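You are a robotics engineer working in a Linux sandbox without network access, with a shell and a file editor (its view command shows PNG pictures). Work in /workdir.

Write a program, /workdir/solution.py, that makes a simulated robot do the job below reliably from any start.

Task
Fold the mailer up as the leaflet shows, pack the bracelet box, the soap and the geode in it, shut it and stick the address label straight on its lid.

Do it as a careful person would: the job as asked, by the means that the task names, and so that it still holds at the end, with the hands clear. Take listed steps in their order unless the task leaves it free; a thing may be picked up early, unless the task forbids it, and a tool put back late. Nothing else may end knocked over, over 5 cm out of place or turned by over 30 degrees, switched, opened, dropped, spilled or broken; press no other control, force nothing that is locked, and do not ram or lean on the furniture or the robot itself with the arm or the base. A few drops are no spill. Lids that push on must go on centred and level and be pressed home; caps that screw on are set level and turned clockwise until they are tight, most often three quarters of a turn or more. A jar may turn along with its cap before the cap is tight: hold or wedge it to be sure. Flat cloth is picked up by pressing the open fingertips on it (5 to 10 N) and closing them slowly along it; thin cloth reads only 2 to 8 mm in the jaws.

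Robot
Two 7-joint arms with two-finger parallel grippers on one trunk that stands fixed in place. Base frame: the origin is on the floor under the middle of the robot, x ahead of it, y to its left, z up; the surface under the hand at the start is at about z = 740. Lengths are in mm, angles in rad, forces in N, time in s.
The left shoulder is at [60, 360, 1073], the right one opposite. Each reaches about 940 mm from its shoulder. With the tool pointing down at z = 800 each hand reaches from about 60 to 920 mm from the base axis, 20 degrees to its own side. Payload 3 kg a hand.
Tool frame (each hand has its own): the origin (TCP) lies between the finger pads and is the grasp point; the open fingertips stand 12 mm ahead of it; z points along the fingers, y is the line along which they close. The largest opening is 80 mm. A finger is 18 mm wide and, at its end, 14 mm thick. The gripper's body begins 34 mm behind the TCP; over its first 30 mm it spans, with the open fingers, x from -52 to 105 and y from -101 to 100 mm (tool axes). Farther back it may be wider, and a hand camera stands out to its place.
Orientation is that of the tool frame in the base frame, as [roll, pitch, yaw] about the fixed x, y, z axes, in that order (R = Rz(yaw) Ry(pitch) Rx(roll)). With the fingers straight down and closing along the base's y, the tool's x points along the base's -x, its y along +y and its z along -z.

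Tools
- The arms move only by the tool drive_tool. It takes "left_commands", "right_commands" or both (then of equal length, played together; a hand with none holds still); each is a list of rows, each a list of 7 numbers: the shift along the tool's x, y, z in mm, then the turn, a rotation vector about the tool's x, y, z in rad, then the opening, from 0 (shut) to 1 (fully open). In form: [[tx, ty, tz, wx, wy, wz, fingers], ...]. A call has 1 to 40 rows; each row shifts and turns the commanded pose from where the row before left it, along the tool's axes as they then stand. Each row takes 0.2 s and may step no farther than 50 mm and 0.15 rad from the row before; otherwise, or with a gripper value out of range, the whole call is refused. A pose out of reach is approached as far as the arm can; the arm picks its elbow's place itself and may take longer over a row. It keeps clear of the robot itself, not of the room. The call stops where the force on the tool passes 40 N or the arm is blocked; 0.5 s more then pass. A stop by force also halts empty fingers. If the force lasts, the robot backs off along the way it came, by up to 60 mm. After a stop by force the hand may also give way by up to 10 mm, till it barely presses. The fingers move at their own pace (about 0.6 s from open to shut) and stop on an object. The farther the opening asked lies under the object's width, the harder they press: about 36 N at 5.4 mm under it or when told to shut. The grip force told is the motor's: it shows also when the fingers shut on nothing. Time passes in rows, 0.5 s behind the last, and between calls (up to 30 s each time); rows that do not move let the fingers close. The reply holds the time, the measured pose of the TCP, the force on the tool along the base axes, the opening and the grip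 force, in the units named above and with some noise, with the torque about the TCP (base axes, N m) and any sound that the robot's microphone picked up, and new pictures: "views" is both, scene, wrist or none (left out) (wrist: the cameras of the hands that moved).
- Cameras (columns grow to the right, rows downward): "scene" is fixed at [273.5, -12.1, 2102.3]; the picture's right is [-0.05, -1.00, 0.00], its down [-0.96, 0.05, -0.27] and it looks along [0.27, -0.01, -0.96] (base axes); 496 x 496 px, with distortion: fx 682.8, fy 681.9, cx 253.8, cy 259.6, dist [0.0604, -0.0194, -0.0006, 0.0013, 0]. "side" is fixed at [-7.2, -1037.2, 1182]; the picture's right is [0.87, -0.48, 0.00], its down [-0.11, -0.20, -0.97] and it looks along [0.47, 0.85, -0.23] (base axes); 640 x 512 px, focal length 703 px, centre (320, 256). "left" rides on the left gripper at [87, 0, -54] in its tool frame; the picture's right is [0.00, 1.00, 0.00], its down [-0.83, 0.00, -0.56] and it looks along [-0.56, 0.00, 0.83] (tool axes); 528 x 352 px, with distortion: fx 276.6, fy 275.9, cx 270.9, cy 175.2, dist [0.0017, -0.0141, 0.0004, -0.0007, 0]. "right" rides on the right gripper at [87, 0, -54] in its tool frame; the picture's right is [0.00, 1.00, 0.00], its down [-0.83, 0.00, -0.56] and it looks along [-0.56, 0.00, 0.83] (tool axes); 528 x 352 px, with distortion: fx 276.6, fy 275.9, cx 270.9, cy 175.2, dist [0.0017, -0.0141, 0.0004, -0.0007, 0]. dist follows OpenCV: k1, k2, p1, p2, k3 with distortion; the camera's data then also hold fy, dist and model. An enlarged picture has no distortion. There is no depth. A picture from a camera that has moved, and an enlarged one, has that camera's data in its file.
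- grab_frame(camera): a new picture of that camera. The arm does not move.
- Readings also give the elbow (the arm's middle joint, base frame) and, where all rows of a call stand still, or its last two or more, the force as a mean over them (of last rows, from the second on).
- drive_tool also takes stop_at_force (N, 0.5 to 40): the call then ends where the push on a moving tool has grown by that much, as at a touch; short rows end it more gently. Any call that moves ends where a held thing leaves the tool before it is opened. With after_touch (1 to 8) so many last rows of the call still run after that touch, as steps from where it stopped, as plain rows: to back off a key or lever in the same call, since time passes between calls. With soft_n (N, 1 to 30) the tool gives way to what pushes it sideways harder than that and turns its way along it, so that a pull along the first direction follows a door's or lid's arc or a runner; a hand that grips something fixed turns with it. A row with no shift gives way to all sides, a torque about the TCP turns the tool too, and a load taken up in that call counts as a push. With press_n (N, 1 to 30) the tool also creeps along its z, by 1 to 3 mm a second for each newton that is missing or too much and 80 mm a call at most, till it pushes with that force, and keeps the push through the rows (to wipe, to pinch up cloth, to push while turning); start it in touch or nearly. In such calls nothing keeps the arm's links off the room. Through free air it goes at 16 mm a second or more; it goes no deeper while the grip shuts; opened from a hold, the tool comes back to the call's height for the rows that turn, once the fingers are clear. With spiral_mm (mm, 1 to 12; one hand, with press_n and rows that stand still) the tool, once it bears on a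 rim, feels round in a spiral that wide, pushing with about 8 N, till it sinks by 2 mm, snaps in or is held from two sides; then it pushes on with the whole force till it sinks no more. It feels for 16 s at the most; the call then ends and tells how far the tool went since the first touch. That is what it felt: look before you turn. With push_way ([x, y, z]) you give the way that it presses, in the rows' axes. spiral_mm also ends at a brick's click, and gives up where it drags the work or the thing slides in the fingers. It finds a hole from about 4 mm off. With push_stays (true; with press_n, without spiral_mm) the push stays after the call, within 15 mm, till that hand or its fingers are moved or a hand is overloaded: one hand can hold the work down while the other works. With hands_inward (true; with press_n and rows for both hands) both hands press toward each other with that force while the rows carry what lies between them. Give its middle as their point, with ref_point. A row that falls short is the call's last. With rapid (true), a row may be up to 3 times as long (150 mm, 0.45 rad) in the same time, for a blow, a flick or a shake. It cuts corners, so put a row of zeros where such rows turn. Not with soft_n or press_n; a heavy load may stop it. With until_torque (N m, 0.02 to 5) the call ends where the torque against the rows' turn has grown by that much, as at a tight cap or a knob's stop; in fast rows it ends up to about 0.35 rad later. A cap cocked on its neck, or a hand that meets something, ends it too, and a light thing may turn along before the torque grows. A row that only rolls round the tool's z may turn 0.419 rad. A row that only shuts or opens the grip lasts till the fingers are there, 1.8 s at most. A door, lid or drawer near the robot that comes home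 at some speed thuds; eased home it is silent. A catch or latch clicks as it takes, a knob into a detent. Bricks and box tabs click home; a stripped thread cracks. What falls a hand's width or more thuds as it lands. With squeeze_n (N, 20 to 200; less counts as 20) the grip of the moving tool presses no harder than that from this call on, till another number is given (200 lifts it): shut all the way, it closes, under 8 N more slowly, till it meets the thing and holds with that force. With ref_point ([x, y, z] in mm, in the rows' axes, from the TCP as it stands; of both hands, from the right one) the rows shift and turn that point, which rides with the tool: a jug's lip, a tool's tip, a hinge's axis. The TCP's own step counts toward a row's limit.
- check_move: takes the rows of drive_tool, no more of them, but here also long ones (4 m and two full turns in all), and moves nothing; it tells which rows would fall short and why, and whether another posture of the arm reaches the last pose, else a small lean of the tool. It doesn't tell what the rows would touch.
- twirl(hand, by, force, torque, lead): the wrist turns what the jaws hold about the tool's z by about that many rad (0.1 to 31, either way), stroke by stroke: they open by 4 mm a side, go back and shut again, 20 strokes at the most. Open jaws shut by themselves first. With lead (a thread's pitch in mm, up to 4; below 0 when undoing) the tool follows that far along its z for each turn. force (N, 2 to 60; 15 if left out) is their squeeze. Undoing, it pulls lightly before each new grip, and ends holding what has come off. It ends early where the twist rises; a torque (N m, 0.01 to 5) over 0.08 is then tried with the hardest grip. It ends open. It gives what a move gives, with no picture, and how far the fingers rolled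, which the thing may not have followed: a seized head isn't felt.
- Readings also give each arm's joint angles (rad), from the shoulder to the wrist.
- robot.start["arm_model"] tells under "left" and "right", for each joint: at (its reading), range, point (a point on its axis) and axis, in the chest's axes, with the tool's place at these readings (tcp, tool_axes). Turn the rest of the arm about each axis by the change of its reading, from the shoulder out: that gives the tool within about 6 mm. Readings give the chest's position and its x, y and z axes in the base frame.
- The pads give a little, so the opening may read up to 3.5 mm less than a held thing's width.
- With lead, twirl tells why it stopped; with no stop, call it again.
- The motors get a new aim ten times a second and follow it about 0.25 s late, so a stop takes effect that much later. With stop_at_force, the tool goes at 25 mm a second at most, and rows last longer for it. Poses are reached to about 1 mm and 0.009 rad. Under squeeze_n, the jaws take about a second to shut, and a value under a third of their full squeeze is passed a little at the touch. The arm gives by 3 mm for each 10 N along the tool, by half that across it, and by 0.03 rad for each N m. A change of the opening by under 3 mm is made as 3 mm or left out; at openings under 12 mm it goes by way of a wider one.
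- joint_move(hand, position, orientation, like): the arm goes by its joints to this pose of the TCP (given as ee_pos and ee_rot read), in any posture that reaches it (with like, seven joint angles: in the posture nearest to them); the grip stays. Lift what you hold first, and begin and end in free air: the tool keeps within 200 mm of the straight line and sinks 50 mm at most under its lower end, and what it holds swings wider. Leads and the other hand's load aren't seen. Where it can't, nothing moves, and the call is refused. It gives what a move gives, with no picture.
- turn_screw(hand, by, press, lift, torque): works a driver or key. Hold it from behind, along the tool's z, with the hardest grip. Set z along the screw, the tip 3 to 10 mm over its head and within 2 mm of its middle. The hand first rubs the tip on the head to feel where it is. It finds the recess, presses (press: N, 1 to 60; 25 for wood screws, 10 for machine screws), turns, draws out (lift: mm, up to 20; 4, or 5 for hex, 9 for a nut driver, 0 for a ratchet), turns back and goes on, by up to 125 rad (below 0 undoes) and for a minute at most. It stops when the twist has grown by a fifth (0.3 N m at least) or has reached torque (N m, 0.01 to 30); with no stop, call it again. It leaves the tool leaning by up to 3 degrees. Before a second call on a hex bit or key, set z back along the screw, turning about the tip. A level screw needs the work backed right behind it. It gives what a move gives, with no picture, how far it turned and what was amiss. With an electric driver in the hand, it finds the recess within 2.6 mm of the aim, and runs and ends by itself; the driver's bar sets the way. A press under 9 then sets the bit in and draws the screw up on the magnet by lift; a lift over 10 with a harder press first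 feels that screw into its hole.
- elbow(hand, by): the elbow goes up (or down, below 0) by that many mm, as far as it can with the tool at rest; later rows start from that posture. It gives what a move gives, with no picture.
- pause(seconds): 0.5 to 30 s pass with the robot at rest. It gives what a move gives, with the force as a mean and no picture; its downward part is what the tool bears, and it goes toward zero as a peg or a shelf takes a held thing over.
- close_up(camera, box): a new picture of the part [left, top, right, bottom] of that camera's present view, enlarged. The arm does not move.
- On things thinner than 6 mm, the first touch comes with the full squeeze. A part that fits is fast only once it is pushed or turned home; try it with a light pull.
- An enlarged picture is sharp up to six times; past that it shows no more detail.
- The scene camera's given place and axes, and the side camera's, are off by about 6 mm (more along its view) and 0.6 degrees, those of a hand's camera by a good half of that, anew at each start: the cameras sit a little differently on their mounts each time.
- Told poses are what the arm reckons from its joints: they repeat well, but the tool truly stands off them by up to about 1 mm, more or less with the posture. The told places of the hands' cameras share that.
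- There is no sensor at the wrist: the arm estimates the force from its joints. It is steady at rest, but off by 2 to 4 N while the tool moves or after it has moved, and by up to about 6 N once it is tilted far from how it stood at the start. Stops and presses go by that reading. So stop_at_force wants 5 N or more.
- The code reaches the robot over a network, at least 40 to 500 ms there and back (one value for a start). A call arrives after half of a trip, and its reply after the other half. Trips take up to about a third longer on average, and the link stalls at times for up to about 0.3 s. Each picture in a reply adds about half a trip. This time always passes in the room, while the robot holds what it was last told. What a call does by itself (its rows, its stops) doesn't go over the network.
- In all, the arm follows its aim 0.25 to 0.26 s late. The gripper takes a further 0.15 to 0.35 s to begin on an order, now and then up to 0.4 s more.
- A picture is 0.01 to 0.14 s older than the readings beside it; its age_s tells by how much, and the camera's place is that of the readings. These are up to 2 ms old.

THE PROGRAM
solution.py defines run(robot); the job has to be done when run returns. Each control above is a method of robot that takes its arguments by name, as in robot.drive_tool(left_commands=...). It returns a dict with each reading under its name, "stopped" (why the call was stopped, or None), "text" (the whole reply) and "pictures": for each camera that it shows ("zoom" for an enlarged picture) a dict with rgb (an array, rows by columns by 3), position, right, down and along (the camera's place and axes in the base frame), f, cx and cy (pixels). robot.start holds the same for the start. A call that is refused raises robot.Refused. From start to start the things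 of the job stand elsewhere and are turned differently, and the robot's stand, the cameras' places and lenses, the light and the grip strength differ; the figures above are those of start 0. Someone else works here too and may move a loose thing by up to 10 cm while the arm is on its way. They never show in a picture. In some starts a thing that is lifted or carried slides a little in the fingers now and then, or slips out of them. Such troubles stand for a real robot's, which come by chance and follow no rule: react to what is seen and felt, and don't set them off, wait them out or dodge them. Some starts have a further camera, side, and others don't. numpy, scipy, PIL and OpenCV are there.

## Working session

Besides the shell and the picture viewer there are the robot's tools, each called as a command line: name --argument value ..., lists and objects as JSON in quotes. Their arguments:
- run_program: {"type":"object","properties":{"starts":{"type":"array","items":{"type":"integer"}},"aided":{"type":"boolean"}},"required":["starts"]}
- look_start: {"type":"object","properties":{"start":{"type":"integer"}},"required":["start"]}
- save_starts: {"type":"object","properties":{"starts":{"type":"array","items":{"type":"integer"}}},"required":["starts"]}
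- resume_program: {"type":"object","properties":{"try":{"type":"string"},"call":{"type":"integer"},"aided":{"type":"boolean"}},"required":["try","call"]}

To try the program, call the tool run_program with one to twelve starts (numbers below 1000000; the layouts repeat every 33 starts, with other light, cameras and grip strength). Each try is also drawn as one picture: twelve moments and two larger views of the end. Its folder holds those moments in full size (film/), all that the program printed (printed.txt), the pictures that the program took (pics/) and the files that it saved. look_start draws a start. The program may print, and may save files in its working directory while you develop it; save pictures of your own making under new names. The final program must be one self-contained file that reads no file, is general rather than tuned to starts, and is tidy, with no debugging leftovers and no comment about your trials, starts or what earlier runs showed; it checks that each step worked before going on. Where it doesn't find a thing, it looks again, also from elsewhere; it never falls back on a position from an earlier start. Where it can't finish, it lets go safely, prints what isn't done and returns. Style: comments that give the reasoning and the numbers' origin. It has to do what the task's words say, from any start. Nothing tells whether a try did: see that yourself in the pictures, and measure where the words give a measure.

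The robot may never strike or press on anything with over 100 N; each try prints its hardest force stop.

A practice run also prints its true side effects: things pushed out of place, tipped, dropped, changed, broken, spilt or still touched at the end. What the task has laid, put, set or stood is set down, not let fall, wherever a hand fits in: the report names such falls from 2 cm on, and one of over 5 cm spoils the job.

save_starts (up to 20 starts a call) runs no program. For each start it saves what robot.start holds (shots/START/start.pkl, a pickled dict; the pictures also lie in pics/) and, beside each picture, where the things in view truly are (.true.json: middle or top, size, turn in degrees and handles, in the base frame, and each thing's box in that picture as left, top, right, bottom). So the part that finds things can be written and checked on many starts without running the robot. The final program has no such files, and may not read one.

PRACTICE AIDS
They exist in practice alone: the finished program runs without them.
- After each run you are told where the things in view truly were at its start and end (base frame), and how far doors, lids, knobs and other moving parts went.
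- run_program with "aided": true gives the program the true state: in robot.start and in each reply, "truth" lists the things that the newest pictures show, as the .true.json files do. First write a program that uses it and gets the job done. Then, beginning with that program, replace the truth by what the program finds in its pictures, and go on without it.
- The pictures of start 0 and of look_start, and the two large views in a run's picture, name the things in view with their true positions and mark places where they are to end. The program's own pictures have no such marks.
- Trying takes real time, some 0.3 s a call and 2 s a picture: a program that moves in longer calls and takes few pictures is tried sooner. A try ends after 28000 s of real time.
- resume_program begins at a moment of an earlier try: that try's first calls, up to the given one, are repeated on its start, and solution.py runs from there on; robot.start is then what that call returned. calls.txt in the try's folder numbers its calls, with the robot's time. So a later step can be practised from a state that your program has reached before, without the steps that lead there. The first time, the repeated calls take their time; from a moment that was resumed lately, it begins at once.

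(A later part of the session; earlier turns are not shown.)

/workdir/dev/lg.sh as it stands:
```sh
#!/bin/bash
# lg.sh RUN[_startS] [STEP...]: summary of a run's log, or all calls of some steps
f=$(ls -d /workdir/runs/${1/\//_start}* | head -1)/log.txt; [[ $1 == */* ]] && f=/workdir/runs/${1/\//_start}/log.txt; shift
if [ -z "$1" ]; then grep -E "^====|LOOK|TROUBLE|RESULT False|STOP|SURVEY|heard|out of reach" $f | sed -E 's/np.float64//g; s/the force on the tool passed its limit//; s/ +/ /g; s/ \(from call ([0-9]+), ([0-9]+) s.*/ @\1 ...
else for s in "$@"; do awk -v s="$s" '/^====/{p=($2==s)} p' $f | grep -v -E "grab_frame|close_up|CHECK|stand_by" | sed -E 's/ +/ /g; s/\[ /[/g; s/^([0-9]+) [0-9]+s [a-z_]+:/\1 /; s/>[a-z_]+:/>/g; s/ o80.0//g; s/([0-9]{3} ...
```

```bash
cd /workdir && cat src/c_motion.py
```

```text
# ---------------------------------------------------------------- the room

class Room:
    """What is known to stand on the table, and how far a hand is from it."""
    CELL = 5.
    GRID = plane((650, 0), 760, CELL, TABLE)
    CLUTTER_HEIGHT = 250.               # taken for whatever hides the table and is not part of the job
    FREE_DEPTH = 530.                   # the back of the bench holds brown cartons, which can't be told from it

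    def __init__(self):
        self.mailer = None
        self.label = None
        self.goods = {}
        self.edge = None
        self.clutter = None

    def chart(self, views):
        """Finds the table's front edge and how far each place is from the things that are not part of the job.

        A large thing stands where no view shows bare table. Seen from aside a slim one hides the table only at its
        very foot, so beyond the goods it is enough that most views don't show it."""
        x, y = self.GRID[..., 0], self.GRID[..., 1]
        seen, wood, teal = np.zeros((3, *x.shape))
        for view in views:
            wooden = (view.red > .05) & (view.red < .25) & (view.blue > -.5) & (view.light > .25) & (view.light < 1.2)
            wooden &= view.red + view.blue < -.05       # the floor is redder than the table
            on_hand = view.camera.name in HANDS         # the arms hide much from the scene camera
            for count, mask in ((seen, view.clear & on_hand), (wood, wooden & view.clear), (teal, view.teal)):
                count += view.sample(mask, self.GRID) > .5
        bare = (wood > 0) | largest_patch(ndimage.binary_opening(teal > 0, iterations=4))
        share = ndimage.minimum_filter1d(bare[:, (y[0] > -200) & (y[0] < 450)].mean(1), 13, origin=-6)
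        self.edge = float(x[np.argmax(share > .6), 0])
        known = (x < self.edge + 25) | (y < self.label[1, 3]) & (x < self.label[0, 3] + 120)
        for centre, radius in [(good[:2, 3], 60) for good in self.goods.values()] + [(self.feeder()[0][:2, 3], 135)]:
            known |= np.hypot(x - centre[0], y - centre[1]) < radius
        large = ndimage.binary_opening(~ndimage.binary_opening(bare | known, iterations=2), iterations=2)
        slim = ndimage.binary_opening((wood < .55 * seen) & ~known & (y > max(good[1, 3] for good in self.goods.values()) + 60) & (y > 480))
        self.clutter = ndimage.distance_transform_edt(~(large | slim | (x > self.edge + self.FREE_DEPTH))) * self.CELL

    def feeder(self):
        """The feeder's box, lengthened by the label that stands out of it."""
        overhang = LABEL[1] / 2
        return (self.label @ pose([(FEEDER[0] - overhang) / 2, 0, -FEEDER[2] / 2]),
                np.array([FEEDER[0] + overhang, FEEDER[1], FEEDER[2]]) / 2)

    def fixed_gaps(self, points):
        """Distances from the things that must stay where they are."""
        gaps = np.full(points.shape[:-1], 1e3)
        if self.label is not None:
            gaps = box_distance(*self.feeder(), points)
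        if self.clutter is not None:
            cells = np.clip(np.rint((points[..., :2] - self.GRID[0, 0, :2]) / self.CELL).astype(int), 0, len(self.GRID) - 1)
            over = np.maximum(points[..., 2] - TABLE - self.CLUTTER_HEIGHT, 0)
            gaps = np.minimum(gaps, np.hypot(self.clutter[cells[..., 0], cells[..., 1]], over))
        return gaps

    def goods_gaps(self, points, but=None):
        gaps = np.full(points.shape[:-1], 1e3)
        for name, frame in self.goods.items():
            if name != but:
                half = np.array(GOODS[name]) / 2
                gaps = np.minimum(gaps, box_distance(raised(frame, half[2]), half, points))
        return gaps

    def gaps(self, balls):
        """The least distance from anything, for each set of balls."""
        points = balls[..., :3]
        gaps = np.minimum.reduce([self.fixed_gaps(points), self.goods_gaps(points), points[..., 2] - TABLE])
        for frame, half in panel_boxes(self.mailer) if self.mailer else ():
            gaps = np.minimum(gaps, box_distance(frame, half, points))
        return (gaps - balls[..., 3]).min(-1)


def balls_at(P, opening, load=None):
    balls = hand_balls(opening) if load is None else np.vstack([hand_balls(opening), load])
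    return np.c_[apply(P, balls[:, :3]), balls[:, 3]]


def gaps_between(a, b):
    apart = np.linalg.norm(a[..., :, None, :3] - b[..., None, :, :3], axis=-1)
    return (apart - a[..., :, None, 3] - b[..., None, :, 3]).min((-1, -2))


# ---------------------------------------------------------------- the arms

ELBOWS_OUT = 180.       # by the arm's model, this leaves 45 mm between the forearms at every work place


def turn_between(A, B):
    return Rotation.from_matrix(A[:3, :3].T @ B[:3, :3]).as_rotvec()


def blend(hand, A, B):
    """Poses from A to B, 12 mm and 2.5 degrees apart at most, rolling the way that the wrist can."""
    def parts(P):
        top = -P[:3, 2]
        lean = np.degrees(np.arccos(np.clip(top[2], -1, 1))) * np.r_[unit(bearing(top) + 90), 0]
        camera = bearing(rotation(-lean) @ P[:3, 0])
        return np.r_[P[:3, 3], lean, wrap(camera, -40 if hand == 'left' else 40)]     # the last joint's range
    a, b = parts(A), parts(B)
    count = max(np.linalg.norm(b[:3] - a[:3]) / 12, (np.linalg.norm(b[3:6] - a[3:6]) + abs(b[6] - a[6])) / 2.5, 1)
    return [pose(p[:3], rotation(p[3:6]) @ down(p[6])) for p in np.linspace(a, b, int(np.ceil(count)) + 1)[1:]]


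class Arms:
    """Drives the hands: along given paths for the work, round obstacles in between."""

    def __init__(self, robot, room):
        self.robot, self.room = robot, room
        self.readings = dict(robot.start)
        self.jaws = {hand: min(80., self.opening(hand)) for hand in HANDS}
        self.aim = {hand: self.pose(hand) for hand in HANDS}
        self.load = dict.fromkeys(HANDS)            # balls round what a hand carries
        self.wary = False                           # the last way through free air was not free

    def pose(self, hand):
        return pose(self.readings[hand + '_ee_pos'], Rotation.from_euler('xyz', self.readings[hand + '_ee_rot']).as_matrix())

    def opening(self, hand):
        return float(self.readings[hand + '_opening'])

    def give(self, hand):
        """How far the hand is held off its aim: the arm yields by about 0.4 mm for each newton."""
        return self.pose(hand)[:3, 3] - self.aim[hand][:3, 3]

    def balls(self, hand, loaded=True):
        return balls_at(self.pose(hand), self.opening(hand), self.load[hand] if loaded else None)

    def joints(self, hand, angles):
        """A point on each joint's axis, and the axes, at these joint angles."""
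        model = self.robot.start['arm_model'][hand]
        M, points, axes = pose(self.readings['chest position'], np.transpose(self.readings['chest axes'])), [], []
        for point, axis, at, angle in zip(model['point'], model['axis'], model['at'], angles):
            points.append(apply(M, point))
            axes.append(M[:3, :3] @ axis)
            R = rotation(np.degrees(angle - at) * np.array(axis))
            M = M @ pose(point - R @ point, R)
        return np.array(points), np.array(axes)

    def other_arm(self, hand):
        """Balls round the other hand and its forearm, from the wrist (fifth joint) to the elbow, with the room that the robot keeps."""
        other = opposite(hand)
        points = self.joints(other, self.readings[other + '_joint angles'])[0]
        return np.vstack([self.balls(other), np.c_[np.linspace(points[4], points[3], 6), np.full(6, 80.)]])

    def take_posture(self, hand, angles, P=None):
        """Goes by the joints to the posture nearest to these angles that has the tool at P, or where it is."""
        P = self.pose(hand) if P is None else P
        with suppress(self.robot.Refused):          # a better posture is a help, not a need
            self.note(self.robot.joint_move(hand=hand, like=[float(angle) for angle in angles], position=P[:3, 3].tolist(),
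                                            orientation=Rotation.from_matrix(P[:3, :3]).as_euler('xyz').tolist()))
        self.aim[hand] = self.pose(hand)

    def elbow_out(self, hand, angles=None):
        """How far the elbow stands outward of the upright plane through shoulder and hand."""
        elbow = self.joints(hand, self.readings[hand + '_joint angles'] if angles is None else angles)[0][3, :2]
        return (elbow - SHOULDER[hand]) @ unit(bearing(self.pose(hand)[:2, 3] - SHOULDER[hand]) + 90 * OUTWARD[hand])

    def swing_elbow(self, hand, out):
        """Swings an elbow to `out`, or as far toward it as the joints allow, with the tool at rest."""
        low, high = np.transpose(self.robot.start['arm_model'][hand]['range'])

        def miss(angles):
            return abs(self.elbow_out(hand, angles) - out)

        def play(angles):
            return min((angles - low).min(), (high - angles).min(), .1)
        postures = [np.array(self.readings[hand + '_joint angles'])]
        while miss(postures[-1]) > 10 and len(postures) < 60:
            points, axes = self.joints(hand, postures[-1])
            idle = .05 * np.linalg.svd(np.c_[axes, np.cross(points, axes) / 500].T)[2][-1]        # leaves the tool in place
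            angles = min(postures[-1] + idle, postures[-1] - idle, key=miss)
            if miss(angles) >= miss(postures[-1]) or play(angles) < play(postures[-1]):
                break
            postures.append(angles)
        for angles in postures[:0:-10][::-1]:       # in short moves, so that the tool strays by a few mm only
            self.take_posture(hand, angles)

    def is_wound(self, hand):
        """The first and third joint wind up against each other as the upper arm passes upright, and so does the wrist."""
        _, _, upper_arm, _, forearm, _, _ = self.readings[hand + '_joint angles']
        return abs(upper_arm) > 1.3 or abs(forearm) > 1.7

    def straighten(self, hand):
        """Puts an arm in free air back into its plain posture, so that it works alike whatever went before.

        Wound far, it unwinds without swinging the hand only where the upper arm is upright again."""
        P, wound = self.aim[hand], self.is_wound(hand)
        if wound:
            self.go({hand: rest_pose(hand)})
        angles = self.readings[hand + '_joint angles']
        if wound or abs(angles[2]) > .2:
            self.take_posture(hand, [angles[0] + angles[2], 0, 0, angles[3], 0, 1, angles[6]])
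        if wound:
            self.go({hand: P})

    def free_joints(self, hand):
        """Gets an arm out of a posture in which its joints' limits bar all ways: up as best it can, then by the joints."""
        high = raised(self.aim[hand], TABLE + 380 - self.aim[hand][2, 3])
        for track in islice(self.routes(hand, high, self.jaws[hand], self.other_arm(hand)), 1):
            with suppress(Trouble):
                self.play({hand: track}, stop_at_force=15)
        self.aim[hand] = self.pose(hand)
        if self.room.gaps(self.balls(hand)) > 100:          # a move by the joints may sink by 50 mm
            self.take_posture(hand, [0, 0, 0, 2.1, 0, 1, -.7], raised(rest_pose(hand), 70))

    def note(self, reply):
        self.readings.update(reply)
        return reply

    def pause(self, seconds):
        self.note(self.robot.pause(seconds=seconds))

    def rows(self, tracks, indices):
        """The robot's commands that lead from the present aim through these entries (pose, opening) of the tracks."""
        commands = {}
        for hand, track in tracks.items():
            A, commands[hand + '_commands'] = self.aim[hand], []
            for P, opening in (track[min(index, len(track) - 1)] for index in indices):
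                row = *A[:3, :3].T @ (P[:3, 3] - A[:3, 3]), *turn_between(A, P), opening / 80
                commands[hand + '_commands'].append([float(c) for c in row])
                A = P
        return commands

    def play(self, tracks, **options):
        """Drives along the tracks, one entry a row. Returns whether a held thing left the fingers."""
        length = max(map(len, tracks.values()))
        for first in range(0, length, 40):
            indices = range(first, min(first + 40, length))
            reply = self.note(self.robot.drive_tool(**self.rows(tracks, indices), **options))
            for hand, track in tracks.items():
                self.aim[hand], self.jaws[hand] = track[min(indices[-1], len(track) - 1)]
            short = 'out of reach' in reply['text'] and max(np.linalg.norm(self.give(hand)) for hand in tracks) > 12
            if reply['stopped'] or short:
                if 'held thing' in (reply['stopped'] or ''):
                    self.aim.update({hand: self.pose(hand) for hand in tracks})
                    return True
                self.aim = {hand: self.pose(hand) for hand in HANDS}        # a stop slackens both arms
                blow = re.search(r'row (\d+) \((\w+) hand\): the force', reply['stopped'] or '')
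                if blow and blow[2] not in tracks:
                    raise Jolt(first + int(blow[1]) - 1)
                raise Knock(reply['stopped']) if reply['stopped'] else Trouble('a hand did not reach its place')
        return False

    def can_play(self, tracks):
        length = max(map(len, tracks.values()))
        indices = np.linspace(length - 1, 0, min(length, 12), endpoint=False).astype(int)[::-1]
        return 'fall short' not in self.robot.check_move(**self.rows(tracks, indices))['text']

    def move(self, paths, step=10., jaws=None, jolts=2, **options):
        """Straight through the given poses, `step` mm a row, the hands keeping pace with each other.

        If the other hand holds the box and is jolted, it presses again and the move goes on."""
        paths = {hand: path if isinstance(path, list) else [path] for hand, path in paths.items()}
        jaws = {**self.jaws, **(jaws or {})}
        tracks = {hand: [] for hand in paths}
        at = dict(self.aim)
        for index in range(max(map(len, paths.values()))):
            to = {hand: path[min(index, len(path) - 1)] for hand, path in paths.items()}
            count = int(np.ceil(max(max(np.linalg.norm(to[hand][:3, 3] - at[hand][:3, 3]) / step,
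                                        np.linalg.norm(turn_between(at[hand], to[hand])) / .1, 1) for hand in paths)))
            for hand in paths:
                A, shift, turn = at[hand], to[hand][:3, 3] - at[hand][:3, 3], np.degrees(turn_between(at[hand], to[hand]))
                tracks[hand] += [(pose(A[:3, 3] + t * shift, A[:3, :3] @ rotation(t * turn)), jaws[hand])
                                 for t in np.arange(1, count + 1) / count]
            at = to
        holding = {hand: self.aim[hand] for hand in HANDS if hand not in paths}
        try:
            let_slip = self.play(tracks, **options)
        except Jolt as jolt:
            if not jolts:
                raise
            self.move(holding, 1.2, jolts=0)
            rest = {hand: [P for P, _ in track[max(jolt.row - 1, 0):]] for hand, track in tracks.items()}
            return self.move(rest, step, jaws, jolts - 1, **options)
        if let_slip:
            # Card that slides out from between the fingers ends a call as a dropped thing does.
            if any(self.load[hand] is not None for hand in paths):
                raise Trouble('the thing slipped out of the fingers')
            self.move(at, step, jaws, jolts, **options)

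    def grip(self, hand, opening, **options):
        self.move({hand: self.aim[hand]}, jaws={hand: opening}, **options)

    def land(self, places, depth):
        """Comes down on the places, slowly at the end since the arm stops late, and aims `depth` below them.

        An arm that aims straight down also pushes away from its shoulder, with a third of the force. That is all
        the friction there is between card and table, so the aim is drawn toward the shoulder to cancel it."""
        self.move({hand: raised(P, 4.5) for hand, P in places.items()}, 8)
        aims = {**self.aim, **{hand: moved(P, depth * np.r_[.3 * unit(bearing(SHOULDER[hand] - P[:2, 3])), -1])
                               for hand, P in places.items()}}
        try:
            self.move({hand: aims[hand] for hand in places}, 1.2 if depth < 3 else 1.5)
        except Knock:       # the table is so hard that even this touch can trip the force stop
            self.move(aims, 1.2)

    def feel(self, places):
        """Touches down on the places and returns by how much each lies higher than thought."""
        self.land(places, 2.5)
        for _ in range(2):
            short = {hand: raised(self.aim[hand], -1.5) for hand in places if self.give(hand)[2] < 1.2}
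            if short:
                self.move(short, 1.5)
        return {hand: self.pose(hand)[2, 3] - P[2, 3] for hand, P in places.items()}

    def routes(self, hand, goal, opening, other=None):
        """Tracks to the goal that keep clear of the room and of the balls `other`: the roomy ones first, shortest first."""
        start, before = self.aim[hand], self.jaws[hand]

        def gaps(track):
            balls = np.array([balls_at(P, jaws, self.load[hand]) for P, jaws in track])
            return np.minimum(self.room.gaps(balls), 1e3 if other is None else gaps_between(balls, other))

        def leg(A, B, jaws):
            track = [(P, jaws) for P in blend(hand, A, B)] if A is not B else []
            return track, gaps(track) if track else []

        def doors(P):
            """Ways out of a tight place: none, back along the fingers, up, and out to the hand's own side."""
            shifts = [-70 * P[:3, 2]] + [[0, OUTWARD[hand] * y, z] for y, z in ((0, 40), (0, 100), (0, 180), (0, 270), (120, 20), (140, 140))]
            return [P] + [moved(P, shift) for shift in shifts if P[2, 3] + shift[2] < TABLE + 400]

        balls = balls_at(goal, opening)
        if (balls[:, 2] - balls[:, 3]).min() < TABLE or other is not None and gaps_between(balls, other) < 2:
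            return
        ends = gaps([(start, before), (goal, opening)])
        ways = [(A, B, out, into) for ins in [[(B, leg(B, goal, opening)) for B in doors(goal)]]
                for A, out in ((A, leg(start, A, before)) for A in doors(start)) for B, into in ins]
        tight = []
        for A, B, out, into in sorted(ways, key=lambda way: 12 * len(way[2][0] + way[3][0]) + np.linalg.norm((way[0] - way[1])[:3, 3])):
            legs = out, leg(A, B, opening), into
            track, found = [row for part in legs for row in part[0]], np.concatenate([part[1] for part in legs])
            # 25 mm are kept where possible; near its ends the way may be as tight as they are.
            need = np.repeat([min(25, ends[0] - 3), 25, min(25, ends[1] - 3)], [len(part[0]) for part in legs])
            index = np.arange(len(track))
            slack = (found - np.minimum.reduce([need, ends[0] - 3 + 3 * index, ends[1] - 3 + 3 * index[::-1]])).min()
            # A stop takes 0.25 s to act: 12 mm a row keeps a blow small; three times that only far from everything.
            near = ndimage.minimum_filter1d(found, 5) < 55
            track = [row for k, row in enumerate(track) if near[k] or k % 3 == 2 or k >= len(track) - 2]
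            if slack >= 0:
                yield track
            elif found.min() >= min(2, ends.min() - 3):
                tight.append((slack, track))
        yield from (track for _, track in sorted(tight, key=lambda way: -way[0]))

    def travel(self, goals, jaws=None, elbows=0.):
        """Takes the hands through free air to their goals, with the elbows at least so far out if they can be.

        Each forearm bulges by 130 mm on its inner side. Where the hands work close together, the elbows
        have to stand out, so that the bulges face the chest and not each other."""
        self.go(goals, jaws, elbows)
        for hand in goals:
            if self.elbow_out(hand) < elbows - 50 and self.is_wound(hand):
                self.straighten(hand)
                self.arrive({hand: [(goals[hand], self.jaws[hand])]}, elbows)

    def go(self, goals, jaws=None, elbows=0.):
        """Moves both hands together if their ways keep apart, else one after the other."""
        jaws = {**self.jaws, **(jaws or {})}
        if len(goals) == 2:
            tracks = {hand: next(self.routes(hand, goals[hand], jaws[hand]), None) for hand in HANDS}
            if all(tracks.values()):
                length = max(map(len, tracks.values()))
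                apart = gaps_between(*(np.array([balls_at(*tracks[hand][min(index, len(tracks[hand]) - 1)], self.load[hand])
                                                 for index in range(length)]) for hand in HANDS))
                if apart[-1] > 2 and apart.min() > min(45, apart[0] - 3, apart[-1] - 3) and self.can_play(tracks):
                    return self.arrive(tracks, elbows)

        def way(hand):
            routes = islice(self.routes(hand, goals[hand], jaws[hand], self.other_arm(hand)), 10)
            return next((track for track in routes if self.can_play({hand: track})), None)
        for hand in sorted(goals, key=lambda hand: -gaps_between(balls_at(goals[hand], jaws[hand]), self.other_arm(hand))):
            track = way(hand)
            if track is None:
                self.free_joints(hand)
                track = way(hand)
            if track is None:
                raise Trouble(f'no clear way for the {hand} hand')
            self.arrive({hand: track}, elbows)

    def arrive(self, tracks, elbows):
        """Plays the tracks, then counts on from where the hands truly are, so that the arm's standing error drops out."""
        try:
            slipped = self.play(tracks, **({'stop_at_force': 15} if self.wary else {}))
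        except Knock:
            self.wary = True
            raise
        self.wary = False
        if slipped:
            raise Trouble('the thing slipped out of the fingers')
        for hand in tracks:
            if self.elbow_out(hand) < elbows - 50:
                self.swing_elbow(hand, elbows)
        for attempt in range(3):
            self.aim.update({hand: self.pose(hand) for hand in tracks})
            off = {hand: max(np.linalg.norm(self.aim[hand][:3, 3] - track[-1][0][:3, 3]),
                             200 * np.linalg.norm(turn_between(self.aim[hand], track[-1][0]))) for hand, track in tracks.items()}
            if max(off.values()) < 5:
                return
            if max(off.values()) > 60 or attempt == 2:
                raise Trouble(f'the {max(off, key=off.get)} hand did not reach its place')
            self.move({hand: track[-1][0] for hand, track in tracks.items()}, 8)

    def withdraw(self):
        """Lets go of any card and draws the hands back along their fingers, last the one that holds the box down."""
        self.pause(.5)
        self.aim = {hand: self.pose(hand) for hand in HANDS}
        goals = {hand: raised(self.aim[hand] @ pose([0, 0, -45]), 10) for hand in HANDS if self.room.gaps(self.balls(hand)) < 30}
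        waiting = sorted(goals, key=lambda hand: self.readings[hand + '_force'][2])
        for hand in 2 * waiting:        # an arm that is blocked by the other gets a second turn
            if hand not in goals:
                continue
            try:
                if self.load[hand] is None and 1 < self.opening(hand) < 40:
                    self.grip(hand, self.opening(hand) + 40)
                self.move({hand: goals[hand]}, 5)
                del goals[hand]
            except Trouble:
                for either in HANDS:
                    if self.elbow_out(either) < ELBOWS_OUT:
                        self.swing_elbow(either, ELBOWS_OUT)


def rest_pose(hand):
    """Over everything on the table, 545 mm before the shoulder, where the upper arm stands upright."""
    return tip([605, OUTWARD[hand] * 320, TABLE + 310], down(OUTWARD[hand] * 140))


def opposite(hand):
    return HANDS[hand == 'left']


def reach_left(hand, P):
    """How much farther the arm could stretch at this pose.

    Its wrist gets 720 mm from the shoulder and lies 207 mm behind the tool's origin, 88 mm off the tool's axis."""
    arm = P[:3, 3] - 207 * P[:3, 2] - [*SHOULDER[hand], 1073]
    return 720 - np.hypot(arm @ P[:3, 2], np.linalg.norm(np.cross(arm, P[:3, 2])) - 88)


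def camera_pose(hand, target, side, elevation, distance):
    """The tool pose whose camera looks at the target from the bearing `side`, or as nearly so as the arm allows."""
    eye = np.asarray(target) + distance * np.r_[cos(elevation) * unit(side), sin(elevation)]
    eye[0] = max(eye[0], 300)                       # in front of the chest
    arm = eye[:2] - SHOULDER[hand]
    eye[:2] -= arm * max(0, 1 - 650 / np.linalg.norm(arm))
    side, elevation = bearing(eye - target), bearing([np.linalg.norm((eye - target)[:2]), eye[2] - target[2]])
    R = down(side, side, 56 - elevation)            # the camera looks 34 degrees off the fingers' line
    return pose(eye - R @ [87, 0, -54], R)
```

```bash
cd /workdir && W=190 dev/lg.sh 112/21 14 15 16 | cut -c1-240 | head -190
```

```text
==== 14 pack the bracelet box (from call 534, 996 s, real 1216 s)
538 1553>1472>1458 travel 13 |l [626 554 882.4] F[-1 0 1] o79.6 e7
 GOOD bracelet box (array([628., 555.]), -90) ([626.0, 555.0, 749.0], 89.0, 0)
541 1553>1475 travel 5 |l [625 555 795.5] F[-1 0 1] o79.6
543 1553>1481 move 7 |l [625 555 760.4] F[0 -2 2] o79.6 e13
544 1553>1482 grip 1 |l [625 555 760.5] F[0 -2 2] o54.5
545 1553>1489 move 5 |l [626 555 809.8] F[0 -1 0] o54.5
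 LOOK x=519 y=131 yaw=-90 F=90 B=90 L=-24 T=19 lbe=90 lfe=90 lo=90 lt=93 li=87 rbe=90 rfe=90 ro=90 rt=93 ri=87 [0.1s 0.98]
551 1558 travel 29 |l [520 155 844.2] F[0 1 2] o54.5 e24
552 1559>1499 move 16 |l [519 156 771.4] F[2 1 1] o54.5 e14
553 1559>1504 grip 1 |l [519 156 771.4] F[2 1 1] o62.5
554 1559>1505 move 8 |l [520 156 843.7] F[1 -1 0] o62.5 e25
556 1563 travel 5 |l [522 106 828.7] F[0 2 1] o20.5
557 1564 move 12 |l [523 107 769.7] F[-1 0 2] o0.0 e53
558 1565 move 7 |l [523 134 770.7] F[-1 -2 1] o0.0 e52
559 1566 move 8 |l [523 135 830.4] F[0 0 1] o0.0 e44
561 1567 travel 11 |l [547 155 952.7] F[0 0 -1] o79.9 e14
 GOOD bracelet box (array([521.8, 177.3]), -90) ([520.0, 176.0, 752.0], 90.0, 0)
 RESULT True
==== 15 pack the soap (from call 562, 1039 s, real 1255 s)
566 1553>1472>1458 travel 12 |l [402 500 881.8] F[2 -1 1] o79.9 e9f
 GOOD soap (array([406.5, 500.5]), 0) ([407.0, 501.0, 749.0], 0.0, 0)
569 1553>1475 travel 8 |l [405 500 794.9] F[1 0 1] o79.9 e-36
571 1553>1481 move 7 |l [402 500 760.6] F[1 0 3] o79.9 e-48
572 1553>1482 grip 1 |l [402 500 760.9] F[1 0 2] o63.5
573 1553>1489 move 5 |l [403 500 811.7] F[1 -1 -1] o63.5
 LOOK x=519 y=135 yaw=-90 F=90 B=90 L=-24 T=19 lbe=90 lfe=90 lo=90 lt=93 li=87 rbe=90 rfe=90 ro=90 rt=93 ri=87 [0.1s 0.98]
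579 1558 travel 36 |l [541 112 845.3] F[0 -1 2] o63.5 e-65
580 1558 travel joint_move |l [542 112 845.2] F[0 -1 1] o63.5 e-40
581 1558 travel joint_move |l [542 112 845.3] F[1 -1 0] o63.5 e-8
582 1559>1499 move 15 |l [545 112 776 ] F[-1 0 0] o63.5 e-16
583 1559>1504 grip 1 |l [545 112 776.1] F[-1 0 1] o71.5
584 1559>1505 move 7 |l [544 113 845 ] F[0 0 0] o71.5 e-8
586 1567 travel 11 |l [571 113 952 ] F[0 -1 0] e0
 GOOD soap (array([549 , 112.1]), 0) ([549.0, 112.0, 752.0], 0.0, 0)
 RESULT True
==== 16 pack the geode (from call 587, 1077 s, real 1290 s)
591 1553>1472>1458 travel 30 |l [746 426 881.2] F[0 -2 2] e-16
 GOOD geode (array([747 , 423.5]), -10) ([750.0, 424.0, 749.0], -10.0, 0)
594 1553>1475 travel 5 |l [744 423 796.9] F[1 0 1]
596 1553>1481 move 8 |l [744 424 759.6] F[0 0 2] e-1
597 1553>1482 grip 1 |l [744 424 759.6] F[0 0 1] o55.6
598 1553>1489 move 5 |l [744 424 810.2] F[0 0 -1] o55.6
 LOOK x=519 y=135 yaw=-90 F=90 B=90 L=-24 T=20 lbe=90 lfe=90 lo=90 lt=93 li=87 rbe=90 rfe=90 ro=90 rt=93 ri=87 [0.1s 0.96]
604 1558 travel 37 |l [542 286 951.1] F[1 1 2] o42.7 e1f heard: thud STOP stopped in row 25 (left hand): the held thing left the tool; the commanded pose is now the
 TROUBLE the thing slipped out of the fingers
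605 2151 withdraw pause |l [542 286 950.9] F[1 1 3] o2.5 e1f |r [491 -55. 1048.9] F[4 2 -1] o79.9 e2f
 LOOK x=520 y=134 yaw=-90 F=90 B=90 L=-24 T=19 lbe=90 lfe=90 lo=90 lt=93 li=87 rbe=90 rfe=90 ro=90 rt=93 ri=87 [0.2s 0.97]
615 1549>1446>1378 travel 12 |l [429 330 1071.8] F[1 0 1] o79.4 e-48f |r [431 -330 1072.2] F[2 3 -1] o79.9 e16f
 GOOD geode None ([555.0, 300.0, 749.0], -4.0, 0)
620 1553>1472>1458 travel 9 |l [548 298 881.1] F[-1 -1 1] o79.4 e18
 GOOD geode (array([551.5, 300 ]), 0) ([555.0, 300.0, 749.0], -4.0, 0)
623 1553>1475 travel 8 |l [548 300 796 ] F[0 0 1] o79.4 e28
625 1553>1481 move 8 |l [548 299 769.4] F[0 0 2] o79.4 e21 STOP stopped in row 8 (left hand): the force on the tool changed by as much as was asked; the c
 TROUBLE stopped in row 8 (left hand): the force on the tool changed by as much as was asked; the commanded pose now lies on the row's line, as far along as the tool got
626 2151 withdraw pause |l [548 299 769.4] F[1 -1 2] o79.4 e21 |r [431 -330 1072.1] F[2 0 0] o79.9 e16f
627 2151 withdraw 11 |l [539 300 824 ] F[0 -2 0] o79.4 e29
 LOOK x=520 y=134 yaw=-90 F=90 B=90 L=-24 T=19 lbe=90 lfe=90 lo=90 lt=93 li=87 rbe=90 rfe=90 ro=90 rt=93 ri=87 [0.2s 0.97]
638 1549>1446>1378 travel 13 |l [430 330 1072.1] F[2 0 1] o79.4 e-57f |r [430 -330 1073.2] F[2 3 0] o79.9 e17f
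639 1549>1446>1378 travel joint_move |l [430 330 1072.3] F[1 0 1] o79.4 e-6f
 GOOD geode None ([555.0, 300.0, 749.0], -4.0, 0)
644 1553>1472>1458 travel 9 |l [548 299 880.4] F[0 1 3] o79.4 e5
 GOOD geode (array([551.8, 299.8]), 0) ([555.0, 300.0, 749.0], -4.0, 0)
647 1553>1475 travel 8 |l [549 300 795.7] F[1 0 1] o79.4 e2
649 1553>1481 move 7 |l [549 299 768.8] F[1 -1 2] o79.4 e5 STOP stopped in row 7 (left hand): the force on the tool changed by as much as was asked; the c
 TROUBLE stopped in row 7 (left hand): the force on the tool changed by as much as was asked; the commanded pose now lies on the row's line, as far along as the tool got
650 2151 withdraw pause |l [549 299 769 ] F[1 -1 2] o79.4 e4 |r [430 -330 1073.2] F[2 2 0] o79.9 e17f
651 2151 withdraw 11 |l [539 299 823.2] F[0 -1 0] o79.4 e8
 LOOK x=520 y=134 yaw=-90 F=90 B=90 L=-24 T=19 lbe=90 lfe=90 lo=90 lt=93 li=87 rbe=90 rfe=90 ro=90 rt=93 ri=87 [0.2s 0.97]
660 1549>1446>1378 travel 13 |l [430 330 1071.5] F[1 0 2] o79.4 e-79f |r [429 -330 1072.2] F[2 3 -1] o79.9 e19f
661 1549>1446>1378 travel joint_move |l [430 330 1071.9] F[0 1 2] o79.4 e-62f
662 1549>1446>1378 travel joint_move |l [429 330 1071.8] F[0 0 2] o79.4 e-5f
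 GOOD geode None ([555.0, 300.0, 749.0], -4.0, 0)
667 1553>1472>1458 travel 9 |l [547 299 880.8] F[0 0 2] o79.4 e4
 GOOD geode (array([551.8, 299.3]), 0) ([555.0, 300.0, 749.0], -4.0, 0)
670 1553>1475 travel 8 |l [549 299 796.4] F[0 0 1] o79.4 e3
672 1553>1481 move 8 |l [549 299 769.4] F[0 -1 1] o79.4 e-0 STOP stopped in row 8 (left hand): the force on the tool changed by as much as was asked; the c
 TROUBLE stopped in row 8 (left hand): the force on the tool changed by as much as was asked; the commanded pose now lies on the row's line, as far along as the tool got
673 2151 withdraw pause |l [549 299 769.9] F[0 -1 1] o79.4 e-1 |r [429 -330 1072.6] F[2 2 0] o79.9 e18f
674 2151 withdraw 11 |l [539 300 823.9] F[0 0 0] o79.4 e4
 LOOK x=520 y=135 yaw=-90 F=90 B=90 L=-24 T=19 lbe=90 lfe=90 lo=90 lt=93 li=87 rbe=90 rfe=90 ro=90 rt=93 ri=87 [0.2s 0.97]
683 1549>1446>1378 travel 13 |l [429 329 1072.3] F[1 0 2] o79.4 e-76f |r [429 -330 1072.2] F[2 2 -1] o79.9 e18f
684 1549>1446>1378 travel joint_move |l [429 329 1072.5] F[1 0 2] o79.4 e-62f
685 1549>1446>1378 travel joint_move |l [429 330 1072.6] F[0 0 2] o79.4 e-7f
 GOOD geode None ([555.0, 300.0, 749.0], -4.0, 0)
690 1553>1472>1458 travel 9 |l [550 300 880.3] F[0 1 2] o79.4 e5
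 GOOD geode (array([551.3, 299.8]), 0) ([555.0, 300.0, 749.0], -4.0, 0)
693 1553>1475 travel 8 |l [548 299 796.1] F[0 0 2] o79.4 e3
695 1553>1481 move 8 |l [549 299 769.4] F[1 0 3] o79.4 e1 STOP stopped in row 8 (left hand): the force on the tool changed by as much as was asked; the c
 TROUBLE stopped in row 8 (left hand): the force on the tool changed by as much as was asked; the commanded pose now lies on the row's line, as far along as the tool got
696 2151 withdraw pause |l [549 299 769.5] F[1 0 2] o79.4 e0 |r [429 -330 1072.1] F[2 2 1] o79.9 e19f
697 2151 withdraw 11 |l [539 299 823.5] F[0 -1 0] o79.4 e4
 LOOK x=520 y=135 yaw=-90 F=90 B=90 L=-24 T=19 lbe=90 lfe=90 lo=90 lt=93 li=87 rbe=90 rfe=90 ro=90 rt=93 ri=87 [0.2s 0.97]
```

```bash
cd /workdir && cat src/a_geometry.py; cat dev/ed.py; sed -n 120,200p dev/z_dev.py
```

```text
"""Folds a flat mailer, packs three goods in it, shuts it and sticks the address label on.

Lengths are in mm and angles in degrees. The mailer's frame has its origin on the table under
the middle of the base, u toward the right wall, v toward the lid and z up.

The mailer is followed by fitting a hinged model of it to its outline in the pictures. Each step
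looks, acts, looks again and is repeated if the model does not show what the step was for.
"""
import re
from contextlib import suppress
from itertools import islice

import cv2
import numpy as np
from scipy import ndimage
from scipy.spatial.transform import Rotation

HANDS = ('left', 'right')
HAND_ON = {-1: 'left', 1: 'right'}      # the hand on the -u and the +u side, lid away from the robot
OUTWARD = {'left': 1, 'right': -1}      # each hand's own side along the robot's y
SHOULDER = {'left': np.array([60., 360.]), 'right': np.array([60., -360.])}
TABLE = 740.                            # as told; the hands feel for it where a millimetre matters


class Trouble(Exception):
    """A step did not go as it should."""


class Knock(Trouble):
    """The robot stopped a move because a hand met something."""


class Jolt(Knock):
    """The hand that stood still was stopped: card that jerks under a pressing fingertip passes for a blow."""

    def __init__(self, row):
        super().__init__('the holding hand was jolted')
        self.row = row


# ---------------------------------------------------------------- poses

def sin(a):
    return np.sin(np.radians(a))


def cos(a):
    return np.cos(np.radians(a))


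def unit(a):
    return np.array([cos(a), sin(a)])


def bearing(d):
    return np.degrees(np.arctan2(d[1], d[0]))


def wrap(a, low=-180., span=360.):
    return (a - low) % span + low


def ramp(a, *knots):
    """Piecewise linear function of a through the points x0, y0, x1, y1, ..."""
    return float(np.interp(a, knots[0::2], knots[1::2]))


def rotation(vector):
    return cv2.Rodrigues(np.radians(np.asarray(vector, float)))[0]


def pose(p, R=np.eye(3)):
    M = np.eye(4)
    M[:3, :3], M[:3, 3] = R, p
    return M


def flat(x, y, yaw, z=TABLE):
    return pose([x, y, z], rotation([0, 0, yaw]))


def apply(M, points):
    return np.asarray(points, float) @ M[:3, :3].T + M[:3, 3]


def moved(M, shift):
    return pose(M[:3, 3] + shift, M[:3, :3])


def raised(M, dz):
    return moved(M, [0, 0, dz])


def down(camera, lean_to=0., lean=0.):
    """A hand that points down, its camera toward the bearing `camera`, its top leant toward `lean_to`."""
    return rotation(lean * np.array([-sin(lean_to), cos(lean_to), 0])) @ rotation([0, 0, camera]) @ np.diag([1., -1, -1])


def tip(p, R, x=0., y=0.):
    """The tool pose that puts the point (x, y) of the fingertips' end plane at p."""
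    return pose(np.asarray(p, float) - R @ [x, y, 12], R)


def finger_edge(p, R, toward, opening):
    """The tool pose that puts the outer bottom edge of the finger facing `toward` at p."""
    return tip(p, R, y=np.sign(R[:2, 1] @ toward) * (opening / 2 + 14))


def hand_balls(opening):
    """The hand as balls (x, y, z, radius) in the tool frame, sized from pictures of it."""
    balls = [(0, s * (opening / 2 + y), z, r) for s in (1, -1) for y, z, r in ((7, 3, 9), (10, -10, 9), (16, -25, 11))]
    balls += [(0, y, -54, 21) for y in np.linspace(-80, 80, 9)] + [(0, y, -82, 27) for y in np.linspace(-75, 75, 7)]
    balls += [(92, 0, -67, 19), (70, 0, -82, 9), (50, 0, -95, 9), (-40, 0, -65, 17), (-40, 0, -82, 17)]
    balls += [(3, -55, -135, 30), (0, 0, -135, 46), (0, 0, -170, 46), (0, 0, -205, 54), (0, 0, -245, 54)]
    return np.array(balls, float)


def box_distance(frame, half, points):
    q = np.abs((points - frame[:3, 3]) @ frame[:3, :3]) - half
    return np.linalg.norm(np.maximum(q, 0), axis=-1) + np.minimum(q.max(-1), 0)


# ---------------------------------------------------------------- the mailer's model

CARD = 3.
SIDE = {-1: 'left ', 1: 'right '}


def cut_blank():
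    """name: (parent, point on the crease, way out from the crease, outline), measured on the flat blank."""
    def both(half):
        return half + [(-u, v) for u, v in half[::-1]]
    panels = {
        'base': (None, None, None, both([(93, -54), (93, 54)])),
        'front': ('base', (0, -54), (0, -1), both([(90.5, -111.5), (90.5, -54)])),
        'back': ('base', (0, 54), (0, 1), both([(90.5, 54), (90.5, 111.5)])),
        'lid': ('back', (0, 111.5), (0, 1), both([(82.5, 111.5), (82.5, 215.5)])),
        'tuck': ('lid', (0, 215.5), (0, 1), both([(77, 215.5), (77, 245), (75.5, 253), (71, 260), (63, 265.2), (53, 266.8)]))}
    ear = [(90, 56.8), (135.2, 56.8), (139.2, 61), (139.2, 93.5), (114.3, 107.7), (90, 109.3)]
    wing = [(81.3, 114), (89.7, 115.2), (97.7, 118.8), (105.4, 124.5), (114.5, 134), (123.5, 146.5), (130.4, 158.5),
            (130.4, 191.5), (81.3, 209.2)]
    for s, side in SIDE.items():
        for name, parent, outline in (
                ('back ear', 'back', ear), ('front ear', 'front', [(u, -v) for u, v in ear]), ('wing', 'lid', wing),
                ('outer', 'base', [(93, -55.3), (151, -55.3), (151, 55.3), (93, 55.3)]),
                ('top', side + 'outer', [(151, -51.2), (158, -51), (158, 51), (151, 51.2)]),
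                ('inner', side + 'top', [(158, -51), (213.2, -47.9), (213.2, 47.9), (158, 51)])):
            panels[side + name] = (parent, (s * outline[0][0], 0), (s, 0), [(s * u, v) for u, v in outline])
    return panels


PANELS = cut_blank()
OUTLINE = {name: np.c_[panel[3], np.full(len(panel[3]), CARD / 2)] for name, panel in PANELS.items()}


def rim_samples(name):
    """Points along a panel's rim, with the rim's outward normal and whether the rim is a crease there."""
    corners = OUTLINE[name]
    creases = [(point, way) for other, (parent, point, way, _) in PANELS.items() if parent and name in (other, parent)]
    rows = []
    for a, b in zip(corners, np.roll(corners, -1, 0)):
        length = np.linalg.norm(b - a)
        normal = np.cross(b - a, [0, 0, 1]) / length
        normal *= np.sign(normal @ (a - corners.mean(0)))
        crease = any(abs(normal[:2] @ way) > .99 and abs((a[:2] - point) @ way) < 1.5 for point, way in creases)
        count = int(length // 6)
        rows += [[*(a + (b - a) * (i + .5) / count), *normal, crease] for i in range(count)]
    return np.array(rows)


RIM = {name: rim_samples(name) for name in PANELS}
BLANK_POINTS = np.vstack([rim[::3, :3] for rim in RIM.values()])


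def frame_of(state):
    """A mailer's state is a dict of x, y, yaw and the fold angle of each panel that is not flat."""
    return flat(state['x'], state['y'], state['yaw'])


def panel_frames(state):
    frames = {'base': frame_of(state)}
    for name, (parent, point, way, _) in PANELS.items():
        if parent:
            frames[name] = frames[parent]
            if state.get(name):
                R = rotation(np.array([way[1], -way[0], 0]) * state[name])
                hinge = np.array([*point, CARD / 2])
                frames[name] = frames[parent] @ pose(hinge - R @ hinge, R)
    return frames


def panel_boxes(state):
    return [(frame @ pose((OUTLINE[name].max(0) + OUTLINE[name].min(0)) / 2), np.ptp(OUTLINE[name], axis=0) / 2 + [0, 0, CARD / 2])
            for name, frame in panel_frames(state).items()]


def middle_of(state):
    points = np.vstack([apply(frame, OUTLINE[name]) for name, frame in panel_frames(state).items()])
    return (points.max(0) + points.min(0)) / 2


def sub(path, *pairs):
    path='/workdir/src/'+{'a':'a_geometry','b':'b_vision','c':'c_motion','d':'d_plan','e':'e_steps','f':'f_run'}[path]+'.py' if len(path)==1 else path
    s=open(path).read()
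    for a,b in pairs:
        assert s.count(a)==1,(s.count(a),a)
        s=s.replace(a,b)
    open(path,'w').write(s)
def between(path, start, end, text):
    path='/workdir/src/'+{'a':'a_geometry','b':'b_vision','c':'c_motion','d':'d_plan','e':'e_steps','f':'f_run'}[path]+'.py'
    s=open(path).read()
    assert s.count(start)==1,(s.count(start),start)
    i=s.index(start); j=s.index(end,i+1)
    open(path,'w').write(s[:i]+text+s[j:])
    return g


_patches = white_patches


def white_patches(view, frame, reach, least_light=1.):
    found = _patches(view, frame, reach, least_light)
    if least_light == 1.:
        t = SPY.truth.get('address label', {})
        log('   LOOK label', view.camera.name, view.meta['pic'], [(p[:2, 3], round(bearing(p[:, 0]), 1)) for p in found], 'frame', frame[:3, 3], round(bearing(frame[:, 1])), 'true', t.get('centre'), t.get('yaw'), t.get('tilt'))
    return found


def run(robot):
    global SPY, STATE, FIRST_CALL, TRACE, SPLIT, LAST_STEP
    fresh = robot.start['time'] < 1
    if fresh and STATE:
        STATE, FIRST_CALL, TRACE, SPLIT, LAST_STEP = '', 0, [], [], 99
    SPY = spy = Spy(robot)
    first = 0
    if STATE:
        spy.start = {**spy.pause(seconds=.5), 'arm_model': pickle.loads(base64.b64decode(STATE)).get('arm_model') or ARM_MODEL}
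    job = Job(spy)
    if STATE:
        saved = pickle.loads(base64.b64decode(STATE))
        first = saved['index'] + SHIFT
        job.room.__dict__.update(saved['room'])
        if job.room.clutter is not None:
            job.room.clutter = ndimage.distance_transform_edt(~np.unpackbits(job.room.clutter)[:job.room.GRID[..., 0].size].reshape(job.room.GRID.shape[:2]).astype(bool)) * job.room.CELL
        for name, d in saved['cameras'].items():
            job.cameras[name].__dict__.update(d)
        job.__dict__.update(saved['job'])
        job.arms.jaws, job.arms.load = saved['jaws'], saved['load']
        job.overview = job.view('scene')
    if 'experiment' in globals() and STATE:
        try:
            experiment(job)
        except Exception:
            print(traceback.format_exc()[-900:])
        return
    steps = job.steps()
    t0 = time.time()
    for index, (what, place, step, tries) in enumerate(steps):
        if index < first:
            continue
        room = dict(job.room.__dict__)
        if room['clutter'] is not None:
            room['clutter'] = np.packbits(room['clutter'] == 0)
        pickle.dump(dict(index=index, call=spy.n, room=room, cameras={n: c.__dict__ for n, c in job.cameras.items()}, jaws=job.arms.jaws, load=job.arms.load,
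                         job={k: v for k, v in job.__dict__.items() if k not in ('robot', 'room', 'arms', 'cameras', 'overview')}), open(f'state_{index}.pkl', 'wb'))
        if index > LAST_STEP:
            break
        log(f'==== {index} {what} (from call {spy.n}, {spy.t:.0f} s, real {time.time() - t0:.0f} s)')

        def logged(attempt):
            try:
                ok = step(attempt)
            except Trouble as t:
                log('   TROUBLE', t)
                raise
            log('   RESULT', ok)
            return ok
        try:
            ok = job.attempt(what, place, logged, min(tries, MAX_TRIES))
        except Exception:
            print(traceback.format_exc()[-900:])
            log(traceback.format_exc())
            return
        if index == 0 and ok:
            log('   SURVEY', fmt(job.room.mailer, spy.state()), 'edge', job.room.edge, job.places, {n: c.error for n, c in job.cameras.items()})
            log('   ', {n: (g[:2, 3], round(bearing(g[:, 0])), spy.truth.get(n, {}).get('centre'), spy.truth.get(n, {}).get('yaw')) for n, g in job.room.goods.items()},
                job.room.label[:3, 3], bearing(job.room.label[:, 0]), spy.truth.get('address label'))
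        if not ok:
            print('FAILED at', index, what)
            break
    else:
        print('ALL DONE')
    print(f'{spy.n} calls, {spy.t:.0f} s, real {time.time() - t0:.0f} s')
```

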